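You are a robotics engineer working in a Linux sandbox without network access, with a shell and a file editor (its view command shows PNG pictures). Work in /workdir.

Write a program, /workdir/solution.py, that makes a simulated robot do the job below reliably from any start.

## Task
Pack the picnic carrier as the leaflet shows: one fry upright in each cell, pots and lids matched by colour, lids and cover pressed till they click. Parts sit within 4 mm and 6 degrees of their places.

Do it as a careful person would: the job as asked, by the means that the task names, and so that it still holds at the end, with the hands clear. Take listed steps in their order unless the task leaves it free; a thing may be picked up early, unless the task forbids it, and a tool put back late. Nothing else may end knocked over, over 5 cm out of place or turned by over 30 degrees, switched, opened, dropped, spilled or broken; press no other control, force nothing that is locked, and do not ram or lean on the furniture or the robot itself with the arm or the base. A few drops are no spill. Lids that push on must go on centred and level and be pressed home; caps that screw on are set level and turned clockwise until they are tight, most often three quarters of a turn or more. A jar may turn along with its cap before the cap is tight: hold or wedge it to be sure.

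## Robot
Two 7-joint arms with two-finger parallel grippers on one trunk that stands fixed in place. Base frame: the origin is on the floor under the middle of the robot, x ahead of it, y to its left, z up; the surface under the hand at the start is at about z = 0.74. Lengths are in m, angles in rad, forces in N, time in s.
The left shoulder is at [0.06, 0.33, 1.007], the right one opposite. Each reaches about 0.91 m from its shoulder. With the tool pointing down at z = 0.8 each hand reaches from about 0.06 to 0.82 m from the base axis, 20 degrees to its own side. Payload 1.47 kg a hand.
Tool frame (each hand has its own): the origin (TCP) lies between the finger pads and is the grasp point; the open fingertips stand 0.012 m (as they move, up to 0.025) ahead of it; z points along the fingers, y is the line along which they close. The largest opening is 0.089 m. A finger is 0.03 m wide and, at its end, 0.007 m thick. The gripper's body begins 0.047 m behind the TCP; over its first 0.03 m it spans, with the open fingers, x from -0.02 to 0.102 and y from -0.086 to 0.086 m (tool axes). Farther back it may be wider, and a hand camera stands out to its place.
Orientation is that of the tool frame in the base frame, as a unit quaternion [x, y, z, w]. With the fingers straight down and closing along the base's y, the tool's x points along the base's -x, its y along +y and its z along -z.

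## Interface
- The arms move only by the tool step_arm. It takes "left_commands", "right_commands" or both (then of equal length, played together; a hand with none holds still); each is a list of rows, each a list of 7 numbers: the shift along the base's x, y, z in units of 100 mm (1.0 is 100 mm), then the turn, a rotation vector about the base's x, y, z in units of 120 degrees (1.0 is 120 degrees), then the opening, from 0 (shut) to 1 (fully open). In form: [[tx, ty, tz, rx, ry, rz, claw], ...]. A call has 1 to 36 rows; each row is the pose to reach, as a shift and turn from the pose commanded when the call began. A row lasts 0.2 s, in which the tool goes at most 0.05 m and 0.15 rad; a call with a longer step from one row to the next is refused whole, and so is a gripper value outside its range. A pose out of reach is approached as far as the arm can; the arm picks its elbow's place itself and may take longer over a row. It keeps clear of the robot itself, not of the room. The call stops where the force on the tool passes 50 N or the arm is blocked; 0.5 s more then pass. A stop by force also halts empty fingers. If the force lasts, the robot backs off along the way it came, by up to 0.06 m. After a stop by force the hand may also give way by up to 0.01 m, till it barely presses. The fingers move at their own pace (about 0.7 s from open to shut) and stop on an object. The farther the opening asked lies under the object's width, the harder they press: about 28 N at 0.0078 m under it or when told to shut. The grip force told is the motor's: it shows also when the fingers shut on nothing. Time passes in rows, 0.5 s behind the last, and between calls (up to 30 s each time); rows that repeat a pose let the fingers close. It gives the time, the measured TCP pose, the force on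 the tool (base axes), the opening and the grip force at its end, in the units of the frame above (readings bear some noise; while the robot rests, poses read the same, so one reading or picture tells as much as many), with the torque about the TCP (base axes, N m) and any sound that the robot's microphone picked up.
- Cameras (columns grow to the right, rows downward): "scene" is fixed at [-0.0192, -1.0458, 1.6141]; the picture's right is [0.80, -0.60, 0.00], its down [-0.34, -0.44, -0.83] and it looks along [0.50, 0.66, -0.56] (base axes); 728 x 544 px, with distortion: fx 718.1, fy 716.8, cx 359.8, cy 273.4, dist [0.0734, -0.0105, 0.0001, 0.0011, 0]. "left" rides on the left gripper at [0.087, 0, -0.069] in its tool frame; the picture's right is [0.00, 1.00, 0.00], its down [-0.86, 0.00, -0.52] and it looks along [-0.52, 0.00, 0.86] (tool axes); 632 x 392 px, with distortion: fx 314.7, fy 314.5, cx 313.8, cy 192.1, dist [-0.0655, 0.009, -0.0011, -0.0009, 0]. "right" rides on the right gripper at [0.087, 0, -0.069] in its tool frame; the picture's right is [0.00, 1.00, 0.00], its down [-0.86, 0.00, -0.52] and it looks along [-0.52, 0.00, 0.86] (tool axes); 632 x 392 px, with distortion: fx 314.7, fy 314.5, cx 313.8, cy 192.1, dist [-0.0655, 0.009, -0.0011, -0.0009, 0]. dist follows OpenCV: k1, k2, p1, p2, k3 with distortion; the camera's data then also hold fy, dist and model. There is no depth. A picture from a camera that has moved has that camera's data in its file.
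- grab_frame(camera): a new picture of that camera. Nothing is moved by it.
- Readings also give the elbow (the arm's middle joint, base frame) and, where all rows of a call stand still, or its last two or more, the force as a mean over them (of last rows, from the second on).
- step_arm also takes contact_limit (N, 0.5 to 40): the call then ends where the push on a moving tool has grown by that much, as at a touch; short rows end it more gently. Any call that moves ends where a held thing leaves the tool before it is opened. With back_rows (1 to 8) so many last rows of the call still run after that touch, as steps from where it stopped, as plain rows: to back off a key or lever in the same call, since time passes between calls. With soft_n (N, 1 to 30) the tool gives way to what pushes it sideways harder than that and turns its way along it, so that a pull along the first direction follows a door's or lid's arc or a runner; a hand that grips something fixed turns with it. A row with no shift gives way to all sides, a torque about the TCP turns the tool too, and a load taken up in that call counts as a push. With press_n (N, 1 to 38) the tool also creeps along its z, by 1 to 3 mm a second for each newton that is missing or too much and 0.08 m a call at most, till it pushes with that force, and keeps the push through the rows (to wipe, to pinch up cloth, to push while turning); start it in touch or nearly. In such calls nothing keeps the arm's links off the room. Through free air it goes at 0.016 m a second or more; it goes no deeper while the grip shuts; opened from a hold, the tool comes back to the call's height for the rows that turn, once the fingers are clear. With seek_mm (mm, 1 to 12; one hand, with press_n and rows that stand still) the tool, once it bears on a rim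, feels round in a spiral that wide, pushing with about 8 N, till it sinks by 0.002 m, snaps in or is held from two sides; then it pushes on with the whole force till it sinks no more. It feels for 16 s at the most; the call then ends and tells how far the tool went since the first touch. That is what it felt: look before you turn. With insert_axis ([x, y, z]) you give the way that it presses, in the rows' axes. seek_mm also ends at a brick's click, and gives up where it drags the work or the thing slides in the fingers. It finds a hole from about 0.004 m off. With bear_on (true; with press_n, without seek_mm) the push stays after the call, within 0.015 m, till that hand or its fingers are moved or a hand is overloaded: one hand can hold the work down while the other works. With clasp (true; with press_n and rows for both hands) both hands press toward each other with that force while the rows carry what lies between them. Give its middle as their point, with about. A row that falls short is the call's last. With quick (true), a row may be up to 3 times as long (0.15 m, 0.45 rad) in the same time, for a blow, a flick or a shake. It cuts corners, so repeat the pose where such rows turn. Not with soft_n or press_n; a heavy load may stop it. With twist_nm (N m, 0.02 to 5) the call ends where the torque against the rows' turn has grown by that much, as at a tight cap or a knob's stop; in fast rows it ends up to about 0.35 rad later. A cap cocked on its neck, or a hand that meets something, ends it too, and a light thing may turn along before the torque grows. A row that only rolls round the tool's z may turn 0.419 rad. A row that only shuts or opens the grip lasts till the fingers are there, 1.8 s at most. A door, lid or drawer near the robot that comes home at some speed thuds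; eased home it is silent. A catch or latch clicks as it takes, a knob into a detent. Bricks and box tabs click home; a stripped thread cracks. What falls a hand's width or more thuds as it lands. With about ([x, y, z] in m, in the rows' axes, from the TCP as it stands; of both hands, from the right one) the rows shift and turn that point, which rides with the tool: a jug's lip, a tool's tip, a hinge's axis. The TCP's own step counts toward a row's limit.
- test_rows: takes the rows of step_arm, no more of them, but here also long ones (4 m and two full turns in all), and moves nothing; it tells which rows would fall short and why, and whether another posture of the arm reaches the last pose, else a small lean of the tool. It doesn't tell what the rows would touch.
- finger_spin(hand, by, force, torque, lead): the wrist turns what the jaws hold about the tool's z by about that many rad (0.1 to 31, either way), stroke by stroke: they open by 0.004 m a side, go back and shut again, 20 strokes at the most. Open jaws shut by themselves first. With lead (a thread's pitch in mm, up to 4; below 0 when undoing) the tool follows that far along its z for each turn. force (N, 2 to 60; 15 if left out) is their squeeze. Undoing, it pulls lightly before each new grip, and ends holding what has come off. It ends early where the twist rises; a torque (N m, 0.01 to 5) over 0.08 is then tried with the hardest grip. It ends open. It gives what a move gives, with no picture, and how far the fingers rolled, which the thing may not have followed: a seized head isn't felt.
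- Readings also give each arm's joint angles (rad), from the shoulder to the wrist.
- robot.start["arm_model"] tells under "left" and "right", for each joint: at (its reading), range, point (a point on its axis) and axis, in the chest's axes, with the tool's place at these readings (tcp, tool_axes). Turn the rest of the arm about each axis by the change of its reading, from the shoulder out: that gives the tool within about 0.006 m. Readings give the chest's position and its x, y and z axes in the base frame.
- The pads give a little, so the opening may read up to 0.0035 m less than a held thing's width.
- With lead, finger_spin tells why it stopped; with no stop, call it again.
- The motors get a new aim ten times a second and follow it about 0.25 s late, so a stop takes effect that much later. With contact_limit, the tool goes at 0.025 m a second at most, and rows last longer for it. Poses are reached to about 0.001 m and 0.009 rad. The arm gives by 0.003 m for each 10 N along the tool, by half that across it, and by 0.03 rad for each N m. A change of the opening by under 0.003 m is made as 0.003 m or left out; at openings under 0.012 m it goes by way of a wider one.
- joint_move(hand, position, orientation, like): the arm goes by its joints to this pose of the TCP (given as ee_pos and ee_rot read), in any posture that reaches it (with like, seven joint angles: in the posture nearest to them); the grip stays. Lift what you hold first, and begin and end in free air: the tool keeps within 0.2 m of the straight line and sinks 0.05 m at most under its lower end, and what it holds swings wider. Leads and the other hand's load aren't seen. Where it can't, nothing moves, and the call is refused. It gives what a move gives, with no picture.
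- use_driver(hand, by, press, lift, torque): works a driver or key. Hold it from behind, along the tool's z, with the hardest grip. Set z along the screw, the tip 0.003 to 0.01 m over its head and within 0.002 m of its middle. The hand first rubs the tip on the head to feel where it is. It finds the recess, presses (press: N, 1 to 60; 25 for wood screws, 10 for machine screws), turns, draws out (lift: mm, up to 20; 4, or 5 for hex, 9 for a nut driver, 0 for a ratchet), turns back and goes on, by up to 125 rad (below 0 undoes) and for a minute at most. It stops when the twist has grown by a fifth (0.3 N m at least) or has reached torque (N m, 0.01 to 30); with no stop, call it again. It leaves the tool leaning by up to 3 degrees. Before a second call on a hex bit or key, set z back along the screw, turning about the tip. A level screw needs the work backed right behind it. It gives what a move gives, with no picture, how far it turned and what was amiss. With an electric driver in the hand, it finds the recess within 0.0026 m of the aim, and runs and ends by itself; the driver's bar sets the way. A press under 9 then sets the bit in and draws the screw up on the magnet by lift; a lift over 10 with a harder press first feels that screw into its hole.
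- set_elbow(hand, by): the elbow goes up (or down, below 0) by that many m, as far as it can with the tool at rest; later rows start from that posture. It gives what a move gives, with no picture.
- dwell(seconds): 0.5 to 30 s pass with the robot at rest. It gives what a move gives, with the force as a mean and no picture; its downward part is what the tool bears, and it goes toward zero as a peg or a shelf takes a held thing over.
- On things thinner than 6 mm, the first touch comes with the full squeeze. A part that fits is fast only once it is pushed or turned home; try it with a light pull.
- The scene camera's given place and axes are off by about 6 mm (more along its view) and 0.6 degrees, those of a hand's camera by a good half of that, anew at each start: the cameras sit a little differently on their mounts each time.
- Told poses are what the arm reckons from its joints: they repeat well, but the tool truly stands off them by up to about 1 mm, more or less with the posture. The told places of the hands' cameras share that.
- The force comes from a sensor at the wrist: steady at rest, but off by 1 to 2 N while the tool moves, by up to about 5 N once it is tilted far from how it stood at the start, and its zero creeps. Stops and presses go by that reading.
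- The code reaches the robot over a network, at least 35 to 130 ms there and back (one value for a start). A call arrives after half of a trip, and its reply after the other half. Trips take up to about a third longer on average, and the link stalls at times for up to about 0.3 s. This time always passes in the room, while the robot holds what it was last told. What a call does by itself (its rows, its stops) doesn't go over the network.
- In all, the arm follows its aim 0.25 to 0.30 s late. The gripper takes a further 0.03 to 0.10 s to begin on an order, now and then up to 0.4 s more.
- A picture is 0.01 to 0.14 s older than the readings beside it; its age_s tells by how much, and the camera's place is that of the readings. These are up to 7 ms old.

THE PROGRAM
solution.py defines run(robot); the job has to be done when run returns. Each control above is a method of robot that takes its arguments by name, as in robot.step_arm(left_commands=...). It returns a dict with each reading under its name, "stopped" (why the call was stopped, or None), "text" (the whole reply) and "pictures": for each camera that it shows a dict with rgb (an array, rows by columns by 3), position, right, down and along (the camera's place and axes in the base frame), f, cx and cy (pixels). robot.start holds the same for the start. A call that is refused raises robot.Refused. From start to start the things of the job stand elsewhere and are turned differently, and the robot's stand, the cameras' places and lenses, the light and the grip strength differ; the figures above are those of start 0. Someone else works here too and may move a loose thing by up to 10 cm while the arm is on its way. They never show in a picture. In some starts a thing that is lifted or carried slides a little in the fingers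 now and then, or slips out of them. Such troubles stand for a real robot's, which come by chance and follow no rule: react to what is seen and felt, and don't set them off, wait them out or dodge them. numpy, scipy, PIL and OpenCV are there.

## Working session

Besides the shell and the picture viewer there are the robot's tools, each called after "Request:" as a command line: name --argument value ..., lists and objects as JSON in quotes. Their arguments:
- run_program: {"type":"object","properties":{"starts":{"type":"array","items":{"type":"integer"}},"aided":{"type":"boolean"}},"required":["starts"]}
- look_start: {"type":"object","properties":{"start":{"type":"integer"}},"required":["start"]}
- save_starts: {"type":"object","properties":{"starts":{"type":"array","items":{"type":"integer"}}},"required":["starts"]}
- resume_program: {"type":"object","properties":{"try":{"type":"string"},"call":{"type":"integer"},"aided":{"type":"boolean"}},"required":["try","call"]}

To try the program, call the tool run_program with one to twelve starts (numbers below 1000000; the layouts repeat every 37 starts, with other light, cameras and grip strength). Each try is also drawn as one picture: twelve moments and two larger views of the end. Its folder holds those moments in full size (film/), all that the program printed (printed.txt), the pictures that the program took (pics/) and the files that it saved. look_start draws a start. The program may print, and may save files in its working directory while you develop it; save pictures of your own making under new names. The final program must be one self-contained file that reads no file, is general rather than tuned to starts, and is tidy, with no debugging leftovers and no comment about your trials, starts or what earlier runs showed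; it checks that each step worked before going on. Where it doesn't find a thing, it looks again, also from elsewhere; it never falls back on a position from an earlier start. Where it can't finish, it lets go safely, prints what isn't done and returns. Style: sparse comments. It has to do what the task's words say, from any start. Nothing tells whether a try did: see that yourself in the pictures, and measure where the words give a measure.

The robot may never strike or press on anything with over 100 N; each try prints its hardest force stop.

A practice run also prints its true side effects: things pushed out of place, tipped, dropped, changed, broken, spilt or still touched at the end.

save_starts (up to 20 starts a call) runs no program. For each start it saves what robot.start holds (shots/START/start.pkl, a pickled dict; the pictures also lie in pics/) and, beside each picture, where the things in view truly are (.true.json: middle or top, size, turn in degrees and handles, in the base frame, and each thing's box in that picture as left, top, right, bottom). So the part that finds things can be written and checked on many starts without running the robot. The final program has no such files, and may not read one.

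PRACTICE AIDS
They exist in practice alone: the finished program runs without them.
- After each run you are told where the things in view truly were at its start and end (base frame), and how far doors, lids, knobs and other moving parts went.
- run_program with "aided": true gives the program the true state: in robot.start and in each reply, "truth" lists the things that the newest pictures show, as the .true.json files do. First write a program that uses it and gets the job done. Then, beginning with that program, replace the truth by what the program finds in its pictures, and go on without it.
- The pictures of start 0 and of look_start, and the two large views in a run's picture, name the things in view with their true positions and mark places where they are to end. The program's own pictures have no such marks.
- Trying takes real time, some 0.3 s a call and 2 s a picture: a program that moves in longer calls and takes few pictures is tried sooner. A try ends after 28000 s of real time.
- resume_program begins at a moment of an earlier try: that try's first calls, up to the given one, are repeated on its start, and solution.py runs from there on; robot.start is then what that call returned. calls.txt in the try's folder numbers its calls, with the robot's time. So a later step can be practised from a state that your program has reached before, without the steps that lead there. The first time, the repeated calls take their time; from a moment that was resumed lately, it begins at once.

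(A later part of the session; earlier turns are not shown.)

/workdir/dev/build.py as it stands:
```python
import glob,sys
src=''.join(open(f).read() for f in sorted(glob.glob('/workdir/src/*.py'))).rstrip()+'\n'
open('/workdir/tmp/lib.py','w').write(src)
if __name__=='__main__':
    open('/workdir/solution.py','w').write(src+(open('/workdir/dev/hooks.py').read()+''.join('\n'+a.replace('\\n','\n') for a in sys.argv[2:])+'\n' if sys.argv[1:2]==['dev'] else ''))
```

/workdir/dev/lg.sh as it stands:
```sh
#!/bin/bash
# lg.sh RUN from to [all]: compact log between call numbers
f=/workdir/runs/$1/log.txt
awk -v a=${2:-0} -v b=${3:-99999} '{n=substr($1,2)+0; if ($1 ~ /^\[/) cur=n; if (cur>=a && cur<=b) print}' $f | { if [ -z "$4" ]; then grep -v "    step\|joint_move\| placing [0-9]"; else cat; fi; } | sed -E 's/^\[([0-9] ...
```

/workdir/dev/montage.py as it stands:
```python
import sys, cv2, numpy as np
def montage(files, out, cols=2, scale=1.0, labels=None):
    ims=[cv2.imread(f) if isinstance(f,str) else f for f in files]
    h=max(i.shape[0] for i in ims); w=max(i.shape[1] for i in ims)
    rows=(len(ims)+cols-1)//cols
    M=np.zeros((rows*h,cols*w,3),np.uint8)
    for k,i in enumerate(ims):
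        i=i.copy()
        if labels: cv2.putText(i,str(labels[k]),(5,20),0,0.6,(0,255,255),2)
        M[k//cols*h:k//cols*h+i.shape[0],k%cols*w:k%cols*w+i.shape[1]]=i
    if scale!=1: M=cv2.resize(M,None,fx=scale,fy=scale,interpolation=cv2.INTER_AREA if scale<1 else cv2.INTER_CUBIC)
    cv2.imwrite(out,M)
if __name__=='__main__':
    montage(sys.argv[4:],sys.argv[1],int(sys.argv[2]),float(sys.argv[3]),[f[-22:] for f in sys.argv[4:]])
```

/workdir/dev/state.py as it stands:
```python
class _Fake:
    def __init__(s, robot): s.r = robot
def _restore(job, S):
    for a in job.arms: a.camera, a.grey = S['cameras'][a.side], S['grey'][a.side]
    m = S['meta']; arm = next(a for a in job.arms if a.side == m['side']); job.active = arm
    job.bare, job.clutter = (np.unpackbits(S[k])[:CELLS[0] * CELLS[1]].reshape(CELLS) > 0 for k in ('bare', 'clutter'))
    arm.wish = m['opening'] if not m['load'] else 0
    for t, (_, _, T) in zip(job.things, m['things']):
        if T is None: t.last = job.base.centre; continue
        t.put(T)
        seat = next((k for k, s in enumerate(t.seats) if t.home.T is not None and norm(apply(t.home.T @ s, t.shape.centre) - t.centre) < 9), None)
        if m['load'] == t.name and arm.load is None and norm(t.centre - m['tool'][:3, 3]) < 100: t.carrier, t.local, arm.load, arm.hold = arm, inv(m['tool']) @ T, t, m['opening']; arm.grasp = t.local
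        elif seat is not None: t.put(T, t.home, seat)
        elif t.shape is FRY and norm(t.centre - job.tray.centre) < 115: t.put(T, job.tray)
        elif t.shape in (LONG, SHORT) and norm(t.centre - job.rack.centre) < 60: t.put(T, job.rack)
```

```bash
cd /workdir && cat dev/rl.py; cat src/20_vision.py | sed -n 1,460p
```

```text
"""offline loader of a dev run: R=Run(folder); R.view(n); R.fits"""
import sys,glob,json,pickle,os; sys.path[:0]=['/workdir/dev','/workdir/tmp']
import build
from lib import *
import lib
from montage import montage
np.set_printoptions(suppress=True,precision=1,linewidth=200)
def shape_of(name):
    return getattr(lib,name) if hasattr(lib,name) else POTS[name[:-3]] if name.endswith('pot') else LIDS[name[:-3]]
class A: pass
class Run:
    def __init__(s,folder):
        s.folder=folder if os.path.exists(folder) else '/workdir/runs/'+folder
        s.D=pickle.load(open(s.folder+'/dev.pkl','rb')); s.fits=s.D['fits']
        files=sorted((f for f in glob.glob(s.folder+'/pics/*.png') if not os.path.basename(f).startswith('000_') and 'scene' not in f),key=lambda f:int(os.path.basename(f).split('_')[0]))
        s.meta={m['n']:dict(m,file=f) for m,f in zip(s.D['meta'],files[-len(s.D['meta']):])}; s.cache={}
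    def view(s,n):
        if n not in s.cache:
            m=s.meta[n]; p=json.load(open(m['file'][:-3]+'json')); p['rgb']=cv2.imread(m['file'])[...,::-1].copy()
            a=A(); a.grey=s.D['grey'][m['side']]; a.width=m['opening']; a.T=m['tool']; a.camera=s.D['cameras'][m['side']]; a.side=m['side']; a.load=m.get('load',True if s.meta[n].get('force') else None)
            v=View(p,a,m.get("haze",0.0)); v.n=n; s.cache[n]=v
        return s.cache[n]
    def job(s,n):
        m=s.meta[min(s.meta,key=lambda k:abs(k-n))]; r=A(); r.start=pickle.load(open('/workdir/shots/0/start.pkl','rb')); j=Job(r)
        for a in j.arms: a.T=a.rest
        g=dict(vars(lib)); exec(open('/workdir/dev/state.py').read(),g); g['_restore'](j,dict(s.D,meta=m))
        j.active.T=m['tool']; j.active.width=m['opening']; j.active.joints=m['q']; return j
    def things(s,n): return [(shape_of(sh),T) for _,sh,T in s.meta[n]['things'] if T is not None]
def show(T): return '(%.1f %.1f %.1f yaw %.1f tilt %.1f)'%(*T[:3,3],np.degrees(np.arctan2(T[1,0],T[0,0])),angle(T[:3,2],np.array([0,0,1.])))
def draw(v,things=(),others=(),crop=False,size=632,gain=1.2,text=''):
    uv=np.vstack([np.zeros((0,2))]+[v.project(v.edges(s,T,[o for o in others if o[1] is not T])[0]) for s,T in things])
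    if crop:
        al=np.vstack([v.project(apply(T,s.corners)) for s,T in things]); c=(al.max(0)+al.min(0))/2; h=np.ptp(al,axis=0).max()/2*1.15+6; k=size/(2*h); o=c-h; W=H=size
    else: k=size/632; o=np.zeros(2); W,H=size,int(392*k)
    im=cv2.warpAffine(v.rgb[...,::-1].copy(),np.array([[k,0,-o[0]*k],[0,k,-o[1]*k]]),(W,H),flags=cv2.INTER_CUBIC); im=np.clip(im*gain,0,255).astype(np.uint8)
    for p in (uv-o)*k: cv2.circle(im,tuple((p*16).astype(int).tolist()),14,(255,0,255),-1,cv2.LINE_AA,4)
    cv2.putText(im,text or str(v.n),(4,14),0,0.5,(0,0,255),1,cv2.LINE_AA)
    return im
if __name__=='__main__':
    # rl.py RUN cols size n[:fit] ...   n:f draws the fits made on that picture, n:a all things
    R=Run(sys.argv[1]); ims=[]
    for a in sys.argv[4:]:
        n,*k=a.split(':'); n=min(R.meta,key=lambda m:abs(m-int(n))); v=R.view(n)
        if k==['a']: th=R.things(n); ims.append(draw(v,th,th,size=int(sys.argv[3])))
        elif k:
            F=[f for f in R.fits if n in f['views'] and (k[0]=='f' or k[0] in f['shape'] or k[0] in f['who'])]
            F=list({f['shape']:f for f in F}.values())
            im=draw(v,size=int(sys.argv[3]))
            for f in F:
                uv=v.project(v.edges(shape_of(f['shape']),f['U'],[(shape_of(s),T) for s,T in f['others']])[0])*int(sys.argv[3])/632
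                for p in uv: cv2.circle(im,tuple((p*16).astype(int).tolist()),14,(255,0,255),-1,cv2.LINE_AA,4)
            ims.append(im)
        else: ims.append(draw(v,size=int(sys.argv[3])))
    c=int(sys.argv[2]); ims+=[ims[0]*0]*(-len(ims)%c)
    cv2.imwrite('/workdir/tmp/o.png',np.vstack([np.hstack(ims[i:i+c]) for i in range(0,len(ims),c)]))
# ---------------------------------------------------------------- vision

# hue, its tolerance, least and greatest saturation; all against the table's colour
COLOURS = {"red": (2, 16, 0.35, 9), "wood": (54, 9, 0.24, 0.58), "gold": (65, 11, 0.3, 0.7), "yellow": (77, 9, 0.48, 9),
           "beige": (73, 10, 0.22, 0.52), "green": (139, 16, 0.28, 9), "teal": (187, 16, 0.15, 9),
           "steel": (223, 16, 0.12, 0.44), "blue": (223, 15, 0.44, 9), "purple": (302, 22, 0.2, 9)}
BLENDS = {"gold": ("gold", "green"), "green": ("green", "beige")}
RANDOM = np.random.default_rng(1)


def ramp(value, low, high):
    return np.clip((value - low) / (high - low), 0, 1)


def camera_pose(picture):
    u, _, v = np.linalg.svd(np.array([picture["right"], picture["down"], picture["along"]], float).T)
    T = pose(*np.array(picture["position"]) * 1000)
    T[:3, :3] = u @ v
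    return T


class View:
    """An undistorted picture of a hand's camera."""

    def __init__(self, picture, arm, haze=0.0):
        self.arm, self.opening, self.shade = arm, arm.width, 0.6 if arm.load else 0.0
        self.K = np.array([[picture["f"], 0, picture["cx"]], [0, picture["fy"], picture["cy"]], [0, 0, 1]])
        self.size = picture["rgb"].shape[1::-1]
        lens = np.array(picture["dist"], float)
        maps = cv2.initUndistortRectifyMap(self.K, lens, None, self.K, self.size, cv2.CV_32F)
        self.rgb = cv2.remap(picture["rgb"], *maps, cv2.INTER_CUBIC, borderMode=cv2.BORDER_REPLICATE)
        if haze:
            self.rgb = np.clip((self.rgb - haze * arm.grey) / (1 - haze), 0, 255).astype(np.uint8)
        self.tool, self.cache = arm.T, {}

    @property
    def T(self):
        return self.tool @ self.arm.camera

    def project(self, points):
        q = apply(inv(self.T), points) @ self.K.T
        return q[..., :2] / np.maximum(q[..., 2:], 1.0)

    def scale(self, point):
        """Pixels per mm at a point."""
        return self.K[0, 0] / max(apply(inv(self.T), point)[2], 30)

    def lookup(self, image, uv):
        u, v = (np.clip(uv[..., k] + 0.5, 0, self.size[k] - 1).astype(np.int32) for k in (0, 1))
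        return image[v, u]

    def sees(self, uv):
        if "free" not in self.cache:
            free = np.zeros(self.size[::-1], np.uint8)
            free[4:-4, 4:-4] = 1
            for piece in gripper(self.opening)[:6]:
                hull = cv2.convexHull(self.project(apply(self.tool, skin(piece, 999))).astype(np.int32))
                cv2.fillConvexPoly(free, hull, 0)
                cv2.polylines(free, [hull], True, 0, 7)
            self.cache["free"] = free > 0
        return self.lookup(self.cache["free"], uv)

    def colour(self, name, blur=0):
        """How well each pixel agrees with a named colour, from 0 to 255."""
        if (name, blur) not in self.cache:
            self.cache[name, blur] = cv2.blur(self.colour(name), (2 * blur + 1,) * 2) if blur else self.classify(name)
        return self.cache[name, blur]

    def classify(self, name):
        if "tone" not in self.cache:
            r, g, b = cv2.split(np.log((cv2.GaussianBlur(self.rgb, (0, 0), 0.8) + np.float32(8)) / (self.arm.grey + 8)))
            tint = cv2.cartToPolar(r - g, g - b, angleInDegrees=True)
            self.cache["tone"] = np.array([*tint, (r + g + b) / 3], np.float16)
        saturation, hue, light = self.cache["tone"].astype(np.float32)
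        if name == "white":
            match = ramp(saturation, 0.24, 0.12) * ramp(light + self.shade, -0.25, 0.3)
        elif name == "pale":
            match = ramp(saturation, 0.3, 0.2) * ramp(light, -1.2, -0.9)
        elif name == "card":
            return np.maximum(self.colour("white"), self.colour("pale") // 2)
        elif name == "table":
            match = ramp(saturation, 0.2, 0.12) * ramp(light, -0.75, -0.55)
        else:
            middle, width, low, high = COLOURS[name]
            match = (ramp(abs((hue - middle + 180) % 360 - 180), 1.4 * width, 0.7 * width)
                     * ramp(saturation, 0.7 * low, 1.1 * low) * ramp(saturation, 1.15 * high, 0.9 * high))
        return (match * 255).astype(np.uint8)

    def visible(self, points, things):
        seen = self.sees(self.project(points))
        for shape, T in things:
            if seen.any():
                seen[seen] = ~shape.hides(T, points[seen], self.T[:3, 3])
        return seen

    def edges(self, shape, T, others):
        """Visible edge points of a shape with their picture normals, colours, and whether they bound it."""
        points, along = apply(T, shape.lines[:, :3]), shape.lines[:, 3:] @ T[:3, :3].T
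        colours, outer = shape.line_colours, np.zeros(len(points), bool)
        if shape.hull is not None:
            cloud = apply(T, shape.hull)
            uv = self.project(cloud)
            order = cv2.convexHull(uv.astype(np.float32), returnPoints=False)[:, 0]
            order = np.r_[order, order[0]]
            way = np.r_[0, np.cumsum(norm(np.diff(uv[order], axis=0), axis=1))]
            count = int(np.clip(way[-1] / 4, 24, 110))
            at = (np.arange(count) + 0.5) / count * way[-1]
            rim, ahead = (np.array([np.interp(at + d, way, c) for c in cloud[order].T]).T for d in (0, 0.05))
            points = np.vstack([points, rim])
            along = np.vstack([along, (ahead - rim) / norm(ahead - rim + 1e-9, axis=1)[:, None]])
            colours, outer = np.r_[colours, [shape.colour] * count], np.r_[outer, np.ones(count, bool)]
        tangent = self.project(points + 0.1 * along) - self.project(points)
        length = norm(tangent, axis=1)
        seen = self.visible(points, others) & (length > 0.015 * self.scale(T[:3, 3]))
        if (seen & ~outer).any():
            seen[seen & ~outer] = ~shape.hides(T, points[seen & ~outer], self.T[:3, 3])
        normals = tangent[seen, ::-1] * (1, -1) / length[seen, None]
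        return points[seen], normals, colours[seen], outer[seen]

    def strays(self, things):
        """Sharp, pale edges that none of the things accounts for, as complex numbers of twice their angle."""
        soft = np.log(cv2.GaussianBlur(self.rgb, (0, 0), 1) + np.float32(40))
        slope = ((cv2.Sobel(soft, -1, 1, 0) + 1j * cv2.Sobel(soft, -1, 0, 1)) ** 2).mean(2)
        size, weight = abs(slope) ** 0.5, cv2.dilate(self.colour("pale"), np.ones((5, 5)))
        for shape, T in things:
            if shape is LEAFLET:
                cv2.fillConvexPoly(weight, cv2.convexHull(self.project(apply(T, shape.corners)).astype(np.int32)), 0)
            for point in self.project(self.edges(shape, T, [other for other in things if other[1] is not T])[0]):
                cv2.circle(weight, point.astype(int).tolist(), 3, 0, -1)
        weight = weight / 255 * self.sees(np.stack(np.meshgrid(*map(np.arange, self.size)), -1))
        return slope / (abs(slope) + 1e-9) * ramp(size - cv2.blur(size, (9, 9)), 0.025, 0.1) * weight


class Trace:
    """The picture's profiles across the edges that a shape at T would show."""

    def __init__(self, view, shape, T, others, reach):
        self.view = view
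        self.points, normals, colours, outer = view.edges(shape, T, others)
        self.offsets = np.arange(-2 * reach, 2 * reach + 1) / 2
        self.count = len(self.points)
        if not self.count:
            return
        uv = view.project(self.points)
        line = uv[:, None] + (np.arange(-2 * reach - 4, 2 * reach + 5) / 2)[:, None] * normals[:, None]
        sideways = normals[:, None, ::-1] * (1.5, -1.5)
        soft = view.rgb.astype(np.float32)
        profile = sum(cv2.remap(soft, (line + k * sideways).astype(np.float32), None, cv2.INTER_CUBIC,
                                borderMode=cv2.BORDER_REPLICATE) for k in (-1, 0, 1)) / 3
        self.slope = norm(gaussian_filter1d(profile, 1.4, axis=1, order=1), axis=2)[:, 4:-4] * 2
        contrast = self.slope / (profile.mean(2)[:, 4:-4] + 40)
        match = np.zeros(line.shape[:2])
        for name in set(colours):
            own = colours == name
            match[own] = np.max([view.lookup(view.colour(n), line[own]) for n in BLENDS.get(name, [name])], 0) / 255
        inside, outside = match[:, :-8], match[:, 8:]
        border = 0.35 * inside + 0.65 * ramp(inside - outside, 0, 0.4)
        tint = np.where(outer[:, None], border, np.maximum(inside, outside))
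        crest = ramp(self.slope / (maximum_filter1d(self.slope, 5, axis=1) + 1e-6), 0.6, 1)
        sharp = contrast ** 2 / (contrast ** 2 + 0.04 ** 2)
        self.evidence = crest * sharp * (0.45 + 0.55 * tint) * view.sees(line[:, 4:-4])
        local = apply(inv(view.T), self.points)
        flat = normals * np.diag(view.K)[:2]
        self.gain = (np.c_[flat, -(flat * local[:, :2]).sum(1) / local[:, 2]] / local[:, 2:]) @ view.T[:3, :3].T

    def jacobian(self, about):
        """Pixels along the normals for each unit of a twist about a point."""
        return np.c_[self.gain, np.cross(self.points - about, self.gain)]

    def peaks(self):
        """Offsets of the likeliest edges and their weights."""
        s = self.slope
        merit = self.evidence[:, 1:-1] * (s[:, 1:-1] >= s[:, :-2]) * (s[:, 1:-1] > s[:, 2:])
        merit = merit * np.sqrt(s[:, 1:-1]) * np.exp(-(self.offsets[1:-1] / self.offsets[-1]) ** 2)
        i, j = np.arange(self.count), merit.argmax(1) + 1
        bend = np.minimum(s[i, j - 1] - 2 * s[i, j] + s[i, j + 1], -1e-6)
        return self.offsets[j] + 0.25 * (s[i, j - 1] - s[i, j + 1]) / bend, self.evidence[i, j] * (merit.max(1) > 0)

    def support(self):
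        middle = len(self.offsets) // 2
        return self.evidence[:, middle - 1:middle + 2].max(1)


def placed(shape, T, others):
    """The members of a shape at T, each with all that may hide it."""
    members = [(part, T @ local) for part, local in shape.members]
    return [(part, at, others + [m for m in members if m[1] is not at]) for part, at in members]


def traces(shape, T, views, others, reach):
    centre = apply(T, shape.centre)
    found = [Trace(v, *member, int(min(45, 2 + reach * v.scale(centre))))
             for v in views for member in placed(shape, T, others)]
    return [t for t in found if t.count > 5]


def freedom(shift, turn, axes=np.eye(3), lever=(0, 0, 0)):
    """Twists, as columns, that span how far a pose may be off: mm and degrees along axes, at the end of a lever."""
    twists = np.kron(np.eye(2), axes[:3, :3]) * np.r_[np.broadcast_to(shift, 3), np.radians(np.broadcast_to(turn, 3))]
    twists[:3] += np.cross(twists[3:].T, lever).T
    return twists


def sweep(shape, T, views, others, spread):
    """Try many twists within the spread and return the one whose edges the pictures bear out best."""
    centre = apply(T, shape.centre)
    reach = 1.3 * (norm(spread[:3], 2) + 0.7 * shape.radius * norm(spread[3:], 2))
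    found = traces(shape, T, views, others, reach)
    best = np.zeros(6)
    rates = [t.jacobian(centre) @ spread for t in found]
    for size in (1, 0.4, 0.15) if found else ():
        tries = np.vstack([best, best + RANDOM.uniform(-size, size, (400, 6))])
        merit = 0
        for t, rate in zip(found, rates):
            slop = max(size * np.sqrt((rate ** 2).sum(1).mean()) / 3, 0.7)
            smooth = gaussian_filter1d(maximum_filter1d(t.evidence, 2 * int(slop / 2) + 1, axis=1), slop, axis=1)
            index = np.clip((rate @ tries.T - t.offsets[0]) * 2 + 0.5, 0, len(t.offsets) - 1).astype(int)
            merit = merit + np.take_along_axis(smooth, index, 1).sum(0)
        best = tries[np.argmax(merit * (1 - 0.015 * (tries ** 2).sum(1)))]
    return best


def solve(rows, offsets, weights, prior):
    """Robust least squares for unknowns in units of their spread, which stand at prior."""
    step = np.zeros(len(prior))
    for scale in (3, 1.5, 0.8, 0.5, 0.5):
        w = weights / (1 + ((offsets - rows @ step) / scale) ** 2)
        step = np.linalg.solve((rows.T * w) @ rows + 4 * np.eye(len(prior)), (rows.T * w) @ offsets - 4 * prior)
    return step


def fit(shape, start, views, others, spread):
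    """The pose near start that fits the pictures, and how well it does, from 0 to 1."""
    T, moved = start, np.zeros(6)
    for size in 1, 0.4, 0.16, 0, 0:
        if size:
            moved += size * sweep(shape, T, views, others, spread * size)
        elif found := traces(shape, T, views, others, 0):
            offsets, weights = np.hstack([t.peaks() for t in found])
            rows = np.vstack([t.jacobian(apply(T, shape.centre)) for t in found]) @ spread
            moved += solve(rows, offsets, weights / max(weights.sum() / 16, 1), moved)
        T = twisted(start, spread @ moved, apply(start, shape.centre))
    return T, quality(shape, T, views, others)


def quality(shape, T, views, others):
    support = np.hstack([[0] * 4] + [t.support() for t in traces(shape, T, views, others, 0)]).mean()
    agree = []
    for part, at, hiding in placed(shape, T, others):
        for name, points in part.paint.items():
            points = apply(at, points)
            seen = np.hstack([v.lookup(v.colour(name, 1), v.project(points[v.visible(points, hiding)])) for v in views])
            if len(seen):
                seen = np.sort(seen)[len(seen) // 2 * (name == "white"):]
                agree += [seen.mean() / 255] * (2 if name == part.colour else 1)
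    return support * ramp(np.mean(agree or [0]), 0, 0.5)


def hunches(shape, views, others, area, stances, table):
    """Poses in an area (x0, x1, y0, y1) and in the given stances at which the colours suggest the shape."""
    step, pad = shape.step, int(shape.radius / shape.step) + 4
    count = (10 if shape.colour in ("white", "card") else 2) + 2 * len(stances)
    xs, ys = (np.arange(area[k] - pad * step, area[k + 1] + pad * step, step) for k in (0, 2))
    grid = np.stack(np.meshgrid(xs, ys, 0, indexing="ij"), -1).reshape(-1, 3)

    @cache
    def layer(name, z):
        points, total, seen = grid + (0, 0, z), 0, 0.1
        for view in views:
            uv = view.project(points)
            sees = view.sees(uv)
            blur = int(np.clip(0.5 * step * view.scale(np.median(points[sees], 0)), 1, 8)) if sees.any() else 1
            match = view.lookup(view.colour(name, blur), uv) * sees / 255
            sees[match > 0.2] = view.visible(points[match > 0.2], others)
            total, seen = total + match * sees, seen + sees
        return (total / seen).astype(np.float32).reshape(len(xs), len(ys))

    def agreement(name, points):
        cells = np.clip(np.round(points[:, :2] / step).astype(int) + pad, 0, 2 * pad)
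        return sum(layer(name, round(z / 7) * 7)[i:len(xs) - 2 * pad + i, j:len(ys) - 2 * pad + j]
                   for (i, j), z in zip(cells, points[:, 2])) / len(points)

    found, on_table = [], table[cells_of(grid)].reshape(len(xs), len(ys))[pad:-pad, pad:-pad] | ~table.any()
    for stance in stances:
        for T in turns(shape, shifted(stance, *-apply(stance, shape.centre)[:2])):
            score = sum(agreement(name, lit(shape, name, T)) for name in shape.paint) / len(shape.paint)
            score -= (0.95 if shape.colour in ("white", "card") else 0.7) * agreement(shape.colour, surround(shape, T))
            tops = np.argwhere((score == cv2.dilate(score, np.ones((5, 5)))) & (score > 0.08) & on_table)
            tops = sorted(tops, key=lambda top: -score[tuple(top)])[:2 * count]
            found += [(score[i, j], shifted(T, xs[i + pad], ys[j + pad])) for i, j in tops]
    best = []
    for _, T in sorted(found, key=lambda f: -f[0]):
        if all(apart(shape, T, other) > 3 * step for other in best) and not intrudes(shape, T, others):
            best.append(T)
        if len(best) == count:
            break
    return best


def scatter(shape, views, others, area, ground):
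    """Poses of a plate in an area, in any stance over a map of the ground, whose rim runs along stray edges."""
    def merit(R, middle):
        total, length, pale = 0, 1, 0
        for view, image in zip(views, images):
            uv = view.project((R @ rim.T).swapaxes(1, 2) + middle[:, None])
            side = np.roll(uv, -1, 1) - uv
            found = view.lookup(image, uv[:, :, None] + side[:, :, None] * np.linspace([0.1], [0.9], 5)).mean(2)
            way = side @ (1, -1j)
            total += (np.clip(-(found * way ** 2).real, 0, abs(way) ** 2) ** 0.5).sum(1)
            length += abs(way).sum(1)
            pale += view.lookup(view.colour("pale", 2), (uv + uv.mean(1, keepdims=True)) / 2).mean(1)
        return total / length * pale * (middle[:, 2] > ground[cells_of(middle)] - 3)

    rim, count = np.array([(-1, 0, -1), (1, 0, -1), (1, 0, 1), (-1, 0, 1)]) * shape.half, 500000
    angles = RANDOM.uniform(0, 360, count), RANDOM.uniform(0, 100, count).clip(0, 90), RANDOM.choice([0, 90], count)
    R = Rotation.from_euler("ZXY", np.transpose(angles), degrees=True).as_matrix()
    middle = RANDOM.uniform((area[0], area[2], -25), (area[1], area[3], 56), (count, 3))
    middle[:, 2] = middle[:, 2].clip(0) + ground.min() + abs(R[:, 2]) @ shape.half
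    edges = [view.strays(others) for view in views]
    for blur, keep in (7, 3000), (6, 1500), (5, 600), (4, 300), (3, 200), (2, 200), (2, 10):
        images = [gaussian_filter(edge, blur) * blur / 1.2 for edge in edges]
        score = np.hstack([merit(R[k:k + 20000], middle[k:k + 20000]) for k in range(0, len(R), 20000)])
        for _ in range(24 * (len(R) < count)):
            turned = rot(RANDOM.normal(0, (blur - 1) / 45, middle.shape)) @ R
            moved = RANDOM.normal(middle, (blur - 1) * 0.7)
            better = (new := merit(turned, moved)) > score
            R[better], middle[better], score[better] = turned[better], moved[better], new[better]
        order = np.argsort(-score)
        order = order[np.sort(np.unique(middle[order] // (13 - blur), axis=0, return_index=True)[1])[:keep]]
        R, middle = R[order], middle[order]
    return [twisted(pose(*at), np.r_[0, 0, 0, rotvec(turn)], at) @ pose(roll=roll) @ pose(*-shape.centre)
            for turn, at in zip(R, middle) for roll in (0, 180)]


def lit(shape, name, T):
    """Where a shape shows a colour; white is told from the table only on top."""
    points = apply(T, shape.paint[name])
    return points[points[:, 2] >= np.median(points[:, 2]) - 1] if name == "white" and shape is not LEAFLET else points


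def intrudes(shape, T, others):
    points, foot = apply(T, shape.paint[shape.colour]), apply(T, [shape.centre - T[2, :3] * (shape.half - 3)])
    return any(other.holds(at, points).mean() > 0.15 or other.holds(at, foot)[0] for other, at in others)


def surround(shape, T):
    """Points just beside a shape, where its colour should have ended."""
    if shape is LEAFLET:
        return apply(T, np.vstack([lattice([0], np.linspace(-200, 200, 6), [-18]),
                                   lattice([0], [-232, 232], [10, 70, 130])]))
    reach = (shape.half / (abs(SIDES @ T[:3, :3]) + 1e-6)).min(1) + 1.5 * shape.step
    return SIDES * reach[:, None] + (*apply(T, shape.centre)[:2], lit(shape, shape.colour, T)[:, 2].mean())


def table_around(shape, T, views, others):
    """The share of the ground beside a shape that shows as bare table."""
    ring, hiding = surround(shape, T) * (1, 1, 0) + TABLE * UP, [*others, (shape, T)]
    seen = [v.lookup(v.colour("table", 1), v.project(ring[v.visible(ring, hiding)])) for v in views]
    return np.hstack([255, *seen]).mean() / 255


def turns(shape, stance):
    upright = abs(stance[2, 2]) > 0.99
    if shape is LEAFLET:
        yaws = np.arange(-24, 25, 4)
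    elif upright and not shape.spin:
        yaws = [0]
    else:
        full = shape.spin if upright else 180 if shape.ends else 360
        yaws = np.linspace(0, full, int(np.radians(full) * shape.radius / shape.step / 2) + 1, endpoint=False)
    return [pose(yaw=yaw) @ stance for yaw in yaws]


def apart(shape, A, B):
    """Roughly how far the farthest point of a shape lies between two poses that may differ by its symmetry."""
    def turn(k):
        return norm(A[:3, k] - B[:3, k]), norm(A[:3, k] + B[:3, k])

    tilt = min(turn(2)) if shape.ends else turn(2)[0]
    spin = 0 if shape.spin < 180 else min(turn(0)) if shape.spin == 180 else turn(0)[0]
    return norm(apply(A, shape.centre) - apply(B, shape.centre)) + max(tilt, spin) * shape.radius


def best_views(shape, T, views, count=3):
    def merit(view):
        return view.sees(view.project(apply(T, shape.corners))).mean() ** 2 * view.scale(apply(T, shape.centre)) ** 0.5

    return sorted(views, key=merit, reverse=True)[:count]


def search(shape, views, others, guesses, loose):
    """The pose of a shape near one of the guesses that fits the pictures best, and how well it does."""
    def refit(T):
        close = best_views(shape, T, views)
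        T, q = fit(shape, T, close, others, spread)
        shown = max(view.visible(apply(T, shape.corners), others).mean() for view in close)
        return T, q * ramp(shown, 0.15, 0.4) * (not intrudes(shape, T, others))

    slop = 1.6 * shape.step
    turn = 1.3 * np.degrees(slop / shape.radius)
    spread = freedom(slop, 1.5 * turn) if loose else freedom((slop, slop, 1), (0, 0, turn))
    found = [(None, 0.0)]
    for T in guesses:
        found.append(refit(T))
        if found[-1][1] > 0.75 and len(shape.rests) == 1 and not loose:
            break
    found += [refit(T) for T, q in sorted(found, key=lambda f: -f[1])[:2] if 0.25 < q < 0.75]
    return max(found, key=lambda f: f[1])


def fry_end(view, T):
    """The pose of a fry's end near T, seen from straight above, and how far its outline is off that of a fry."""
    _, green, blue = cv2.split(cv2.GaussianBlur(view.rgb, (0, 0), 0.8) / view.arm.grey)
    bearings, yaws = np.arange(0, 360, 5), np.arange(0, 360, 0.5)
    rays = np.c_[np.cos(np.radians(bearings)), np.sin(np.radians(bearings)), 0 * bearings]
    for _ in range(6):
        uv = view.project(apply(T, rays[:, None] * np.arange(0.125, 18, 0.25)[:, None])).astype(np.float32)
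        yellow = cv2.remap(green - blue, uv, None, cv2.INTER_LINEAR)
        inside = ramp(yellow / max(np.percentile(yellow[:, :24], 70), 0.15), 0.3, 0.7)
        radii = np.minimum.accumulate(inside, 1).sum(1) / 4
        T = T @ pose(*1.6 * (radii[:, None] * rays).mean(0))
    expected = np.interp(bearings - yaws[:, None], np.arange(0, 360, 10), FRY_END, period=360)
    misfit = np.sqrt(((radii - expected) ** 2).mean(1))
    return T @ pose(yaw=yaws[misfit.argmin()]) @ pose(x=-0.3), misfit.min()


def table_grey(views):
    middle = lattice(np.arange(480, 760, 5), np.arange(-300, 400, 5), [TABLE])
    pixels = np.vstack([v.lookup(v.rgb, v.project(middle[v.visible(middle, [])])) for v in views]).astype(np.float32)
    plain = (pixels.min(1) > 50) & (pixels.max(1) < 1.5 * pixels.min(1)) & (pixels[:, 0] > 0.85 * pixels[:, 2])
    return np.median(pixels[plain], 0)


def calibrate(arm, views, T):
    """Find how the camera sits on its mount from several views of the base near T; returns the base's pose."""
    T = BASE.resting(BASE.levelled(T), TABLE)
    own = [fit(BASE, T, [v], [], freedom((10, 10, 7), (0, 0, 3)))[0] for v in views]
    spread, play, total = freedom((20, 20, 0), (0, 0, 5)), freedom(10, 1.2), np.zeros(12)
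    for _ in range(4):
        rows, offsets, weights, centre = [], [], [], apply(T, BASE.centre)
        for view, at in zip(views, own):
            for t in traces(BASE, at, [view], [], 0):
                offset, weight = t.peaks()
                common = apply(T @ inv(at), t.points)
                offsets.append(offset - ((common - t.points) * t.gain).sum(1))
                weights.append(weight)
                rows.append(np.c_[t.jacobian(centre) @ spread,
                                  -t.jacobian(view.T[:3, 3]) @ np.kron(np.eye(2), view.T[:3, :3]) @ play])
        if not rows:
            break
        step = solve(np.vstack(rows), np.hstack(offsets), np.hstack(weights), total)
        total += step
        T = twisted(T, spread @ step[:6], centre)
        arm.camera = twisted(arm.camera, np.kron(np.eye(2), arm.camera[:3, :3]) @ play @ step[6:], arm.camera[:3, 3])
        own = [T] * len(views)
    return T
```

```bash
cd /workdir && dev/lg.sh 041_start340 338 366 all | head -70; dev/lg.sh 041_start340 421 600 | head -70
```

```text
338 refit BASE q 0.83 d [0.3 0 0] 
338 refit HOLDER q 0.92 d [0 0 0] 
338 refit SHORT q 0.90 d [0.3 0.3 0] 
338 inspect short divider 1.00 local (16.8 -0.4 4.0 yaw 90.0 tilt 0.0) 
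338 PACKED short divider True
338 PACK short divider (752.3 107.9 746.0 yaw -99.6 tilt 0.0)
338 plan left cost 7.1 w 3 pick[4.9 lean -4 bear 98 slack 15 open 18] place[0.6 lean 0 bear 37 slack 46 open 13 seat 0 drop 22]
340 step l 16 [673.4 124 864.7] F [-0.1, -0.1, -0.1] w 0.018 q [0.6 0.7 -0.4 1.4 0.3 1 1.6] 
343 step l 8 [746.7 111.5 869.3] F [-0.1, 0.0, 0.0] w 0.018 q [0.4 1 -0.3 0.8 0.3 1.3 1.6] 
345 refit RACK q 0.74 d [7.1 -1 0] 
345 refit SHORT q 0.72 d [1.5 -0.4 0] r [0.4 2.6 0] 
345 plan left cost 9.5 w 3 pick[7.2 lean -5 bear 98 slack 11 open 18] place[0.8 lean 0 bear 37 slack 46 open 13 seat 0 drop 22]
347 step l 5 [761.8 109.7 834.5] F [0.0, -0.3, 0.1] w 0.018 q [0.4 1.1 -0.3 0.7 0.3 1.2 1.6] 
348 step l 11 [760.5 108.8 802.5] F [-0.4, -0.1, 0.1] w 0.018 q [0.4 1.2 -0.3 0.8 0.3 1.2 1.6] 
348 descend short -0.0
349 step l 2 [760.5 108.9 802.5] F [0.2, -0.1, 0.2] w 0.0029 q [0.4 1.2 -0.3 0.8 0.3 1.2 1.6] 
349 took w 2.9 q [0.4 1.2 -0.3 0.8 0.3 1.2 1.6]
350 step l 4 [759.4 109.4 818.2] F [0.1, 0.4, -1.4] w 0.0029 q [0.4 1.1 -0.3 0.8 0.3 1.2 1.6] 
350 placing 0.8 lean 0 bear 37 slack 46 seat 0 drop 22
351 step l 4 [758.9 109.6 829.2] F [-0.5, 0.3, -1.2] w 0.0029 q [0.4 1.1 -0.3 0.8 0.3 1.2 1.6] 
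352 step l 16 [630.4 -32 873.3] F [1.0, 0.1, 1.9] w 0.0032 q [0.6 0.8 -0.1 1.1 0.1 1.2 0.6] 
354 grip SHORT q 0.83 d [-0.7 0.1 -0.4] 
354 refit BASE q 0.02 d [-1.8 3.9 0] r [0 0 1.7] 
354 search BASE 1 4 q 0.21 (614.3 -70.6 740.0 yaw -99.9 tilt 0.0)
355 step l 14 [659.2 47.6 970.9] F [-0.1, 0.0, -0.3] w 0.0029 q [0.6 0.8 -0.3 0.9 0.2 1.5 1.5] 
358 step l 20 [639.9 -32.6 979.7] F [-0.3, 0.2, 0.1] w 0.0029 q [0.6 0.7 0 1 0 1.3 0] 
361 step l 20 [574.5 -86.7 973.5] F [-0.1, 0.2, 0.1] w 0.0029 q [0.5 0.7 0.3 1 -0.2 1.4 -1.5] 
363 refit BASE q 0.03 d [-8 0.5 0] r [0 0 3.4] 
363 search BASE 3 4 q 0.39 (614.4 -70.4 740.0 yaw -100.0 tilt 0.0)
363 TROUBLE the base is not to be seen
364 step l 4 [574.2 -86.5 989.6] F [-0.1, 0.2, -0.1] w 0.0029 q [0.5 0.8 0.3 0.9 -0.2 1.5 -1.5] 
364 placing 1.0 lean 0 bear 37 slack 46 seat 0 drop 22
365 step l 24 [631.3 -32.5 874.1] F [-0.6, 0.5, 2.6] w 0.0029 q [0.6 0.8 -0.1 1.1 0.1 1.2 0.6] 
421 RECOVER short divider
431 refit BASE q 0.02 d [-5.3 -4.9 0] r [0 0 -1.2] 
431 search BASE 3 4 q 0.27 (614.6 -70.1 740.0 yaw -100.0 tilt 0.0)
431 refit RACK q 0.00 d [2.3 -2.5 0] r [0 0 1.2] 
431 search RACK 3 0 q 0.00 None
431 refit FRY q 0.64 d [0.7 -0.9 0] 
431 refit FRY q 0.77 d [0.1 -0.1 0] r [0 0 -0.3] 
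431 refit FRY q 0.66 d [0.9 -0.4 0] 
431 refit FRY q 0.66 d [-0.1 -0.1 0] 
431 refit FRY q 0.61 d [-1.1 4.6 0.1] r [0 0 -0.3] 
431 search SHORT 3 12 q 0.32 (534.4 -76.8 741.5 yaw -90.7 tilt 90.0)
431 search SHORT 3 20 q 0.87 (644.0 31.4 746.3 yaw -178.7 tilt 95.0)
431 RECOVERED (644.0 31.4 746.3 yaw -178.7 tilt 95.0)
431 plan right cost 10.7 w 62 pick[0.2 lean 10 bear 56 slack 36 open 77] place[0.5 lean 15 bear -96 slack 131 open 71 seat None drop 0.0] PARK (640.0 -225.0 741.5 yaw 0.0
449 refit BASE q 0.02 d [-3.9 -4.6 0] r [0 0 0.5] 
449 search BASE 4 4 q 0.23 (614.5 -69.4 740.0 yaw -100.1 tilt 0.0)
449 refit SHORT q 0.83 d [-0.7 0.6 -0.4] 
449 refit SHORT q 0.83 d [0 0 -0.1] r [0.3 -0.1 0] 
449 plan right cost 9.9 w 62 pick[0.1 lean 10 bear 56 slack 38 open 77] place[0.7 lean 15 bear -96 slack 131 open 71 seat None drop 0.0] PARK (640.0 -225.0 741.5 yaw 0.0 
450 test: right hand would fall short: row 34, 35, 36 (row 34: joint 7 at its end (1 is at the shoulder); short by 0.001 m and 0.89 rad; another posture of the arm reache
451 plan right cost 11.6 w 62 pick[2.2 lean -10 bear -123 slack 41 open 77] place[0.3 lean -15 bear 83 slack 178 open 71 seat None drop 0.0] PARK (590.0 -225.0 741.5 yaw 
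452 test: right hand would fall short: row 13, 14, 15, 16, 17 (row 13: joint 7 at its end (1 is at the shoulder); short by 0.002 m and 0.768 rad; another posture of the a
453 test: right hand would fall short: row 26, 27, 28, 29, 30 (row 26: joint 7 at its end (1 is at the shoulder); short by 0.002 m and 0.785 rad; another posture of the a
453 plan right cost 13.9 w 62 pick[0.1 lean 10 bear 56 slack 38 open 77] place[4.7 lean 15 bear -96 slack 131 open 71 seat None drop 0.0] PARK (640.0 -225.0 741.5 yaw 0.0
454 test: right hand would fall short: row 34, 35, 36 (row 34: joint 7 at its end (1 is at the shoulder); short by 0.001 m and 0.89 rad; another posture of the arm reache
455 plan right cost 15.6 w 62 pick[6.2 lean -10 bear -123 slack 41 open 77] place[0.3 lean -15 bear 83 slack 178 open 71 seat None drop 0.0] PARK (590.0 -225.0 741.5 yaw 
456 test: right hand would fall short: row 13, 14, 15, 16, 17 (row 13: joint 7 at its end (1 is at the shoulder); short by 0.002 m and 0.768 rad; another posture of the a
457 test: right hand would fall short: row 26, 27, 28, 29, 30 (row 26: joint 7 at its end (1 is at the shoulder); short by 0.002 m and 0.785 rad; another posture of the a
457 plan right cost 17.9 w 62 pick[0.1 lean 10 bear 56 slack 38 open 77] place[8.7 lean 15 bear -96 slack 131 open 71 seat None drop 0.0] PARK (640.0 -225.0 741.5 yaw 0.0
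458 test: right hand would fall short: row 34, 35, 36 (row 34: joint 7 at its end (1 is at the shoulder); short by 0.001 m and 0.89 rad; another posture of the arm reache
459 plan right cost 19.6 w 62 pick[10.2 lean -10 bear -123 slack 41 open 77] place[0.3 lean -15 bear 83 slack 178 open 71 seat None drop 0.0] PARK (590.0 -225.0 741.5 yaw
460 test: right hand would fall short: row 13, 14, 15, 16, 17 (row 13: joint 7 at its end (1 is at the shoulder); short by 0.002 m and 0.768 rad; another posture of the a
461 test: right hand would fall short: row 26, 27, 28, 29, 30 (row 26: joint 7 at its end (1 is at the shoulder); short by 0.002 m and 0.785 rad; another posture of the a
461 plan right cost 10.2 w 62 pick[0.1 lean 10 bear 56 slack 38 open 77] place[1.0 lean 15 bear 126 slack 110 open 71 seat None drop 0.0] PARK (657.7 -267.7 741.5 yaw -13
464 descend short 0.5
465 descend short 2.1
467 took w 61.9 q [0.4 1.1 0.3 1.1 -0.1 0.9 -1]
471 descend short 7.7
472 plan right cost 25.4 w 62 pick[2.7 lean 45 bear -54 slack 220 open 77] place[13.5 lean -45 bear 137 slack 25 open 71 seat None drop 0.0] PARK (759.4 106.9 746.0 yaw 8
474 test: right hand would fall short: row 11, 12, 13, 14, 15 (row 11: joint 7 at its end (1 is at the shoulder); short by 0.001 m and 1.466 rad; another posture of the a
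475 test: right hand would fall short: row 31, 32, 33, 34, 35, 36 (row 31: joint 7 at its end (1 is at the shoulder); short by 0.001 m and 1.466 rad; another posture of t
475 plan right cost 26.7 w 62 pick[1.6 lean -30 bear 126 slack 207 open 77] place[15.6 lean 60 bear -43 slack 39 open 71 seat None drop 0.0] PARK (759.4 106.9 746.0 yaw 8
479 refit SHORT q 0.67 d [1.6 0.3 -0.1] r [0 0 1] 
479 refit SHORT q 0.66 d [0 0 -0.1] 
479 plan right cost 26.7 w 62 pick[1.6 lean -30 bear 127 slack 207 open 77] place[15.6 lean 60 bear -43 slack 39 open 71 seat None drop 0.0] PARK (759.4 106.9 746.0 yaw 8
482 descend short 0.2
483 descend short 3.9
485 took w 61.6 q [0.2 0.6 0 2 -1 0.5 -1.3]
490 grip SHORT q 0.53 d [-0.3 0 -0.2] 
490 grip SHORT q 0.54 d [-0.7 0.1 1.1] r [-0.1 1.5 0.1] 
490 refit RACK q 0.00 d [0.4 -0.2 0] r [0 0 0.3] 
490 search RACK 1 0 q 0.00 None
500 refit RACK q 0.00 d [-2.8 -1.6 0] r [0 0 -1.2] 
500 search RACK 3 0 q 0.00 None
500 TROUBLE the rack is not to be seen
501 placing NONE
501 insert False
505 grip SHORT q 0.49 d [-0.5 0 -0.3] r [0 0.3 0] 
505 grip SHORT q 0.75 d [4.1 0 7.2] r [0 19.9 0] 
505 refit RACK q 0.00 d [1.1 -0.3 0] r [0 0 0.6] 
505 search RACK 1 0 q 0.00 None
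515 refit RACK q 0.00 d [5.9 5 0.1] r [0 0 0.8] 
515 search RACK 3 0 q 0.00 None
515 TROUBLE the rack is not to be seen
522 grip SHORT q 0.84 d [0 0.1 0] 
522 refit BASE q 0.04 d [-1.4 -2.8 0] r [0 0 -4.2] 
522 search BASE 1 4 q 0.21 (617.0 -65.4 740.0 yaw -100.8 tilt 0.0)
532 refit BASE q 0.04 d [0 -4.6 0] r [0 0 4.5] 
532 search BASE 3 4 q 0.26 (616.2 -65.7 740.0 yaw -100.8 tilt 0.0)
532 TROUBLE the base is not to be seen
```

```bash
cd /workdir && python dev/rl.py 041_start340 2 700 338:a 354:a 360:a 363:a 427:a 431:a
```

```text
(no output)
```

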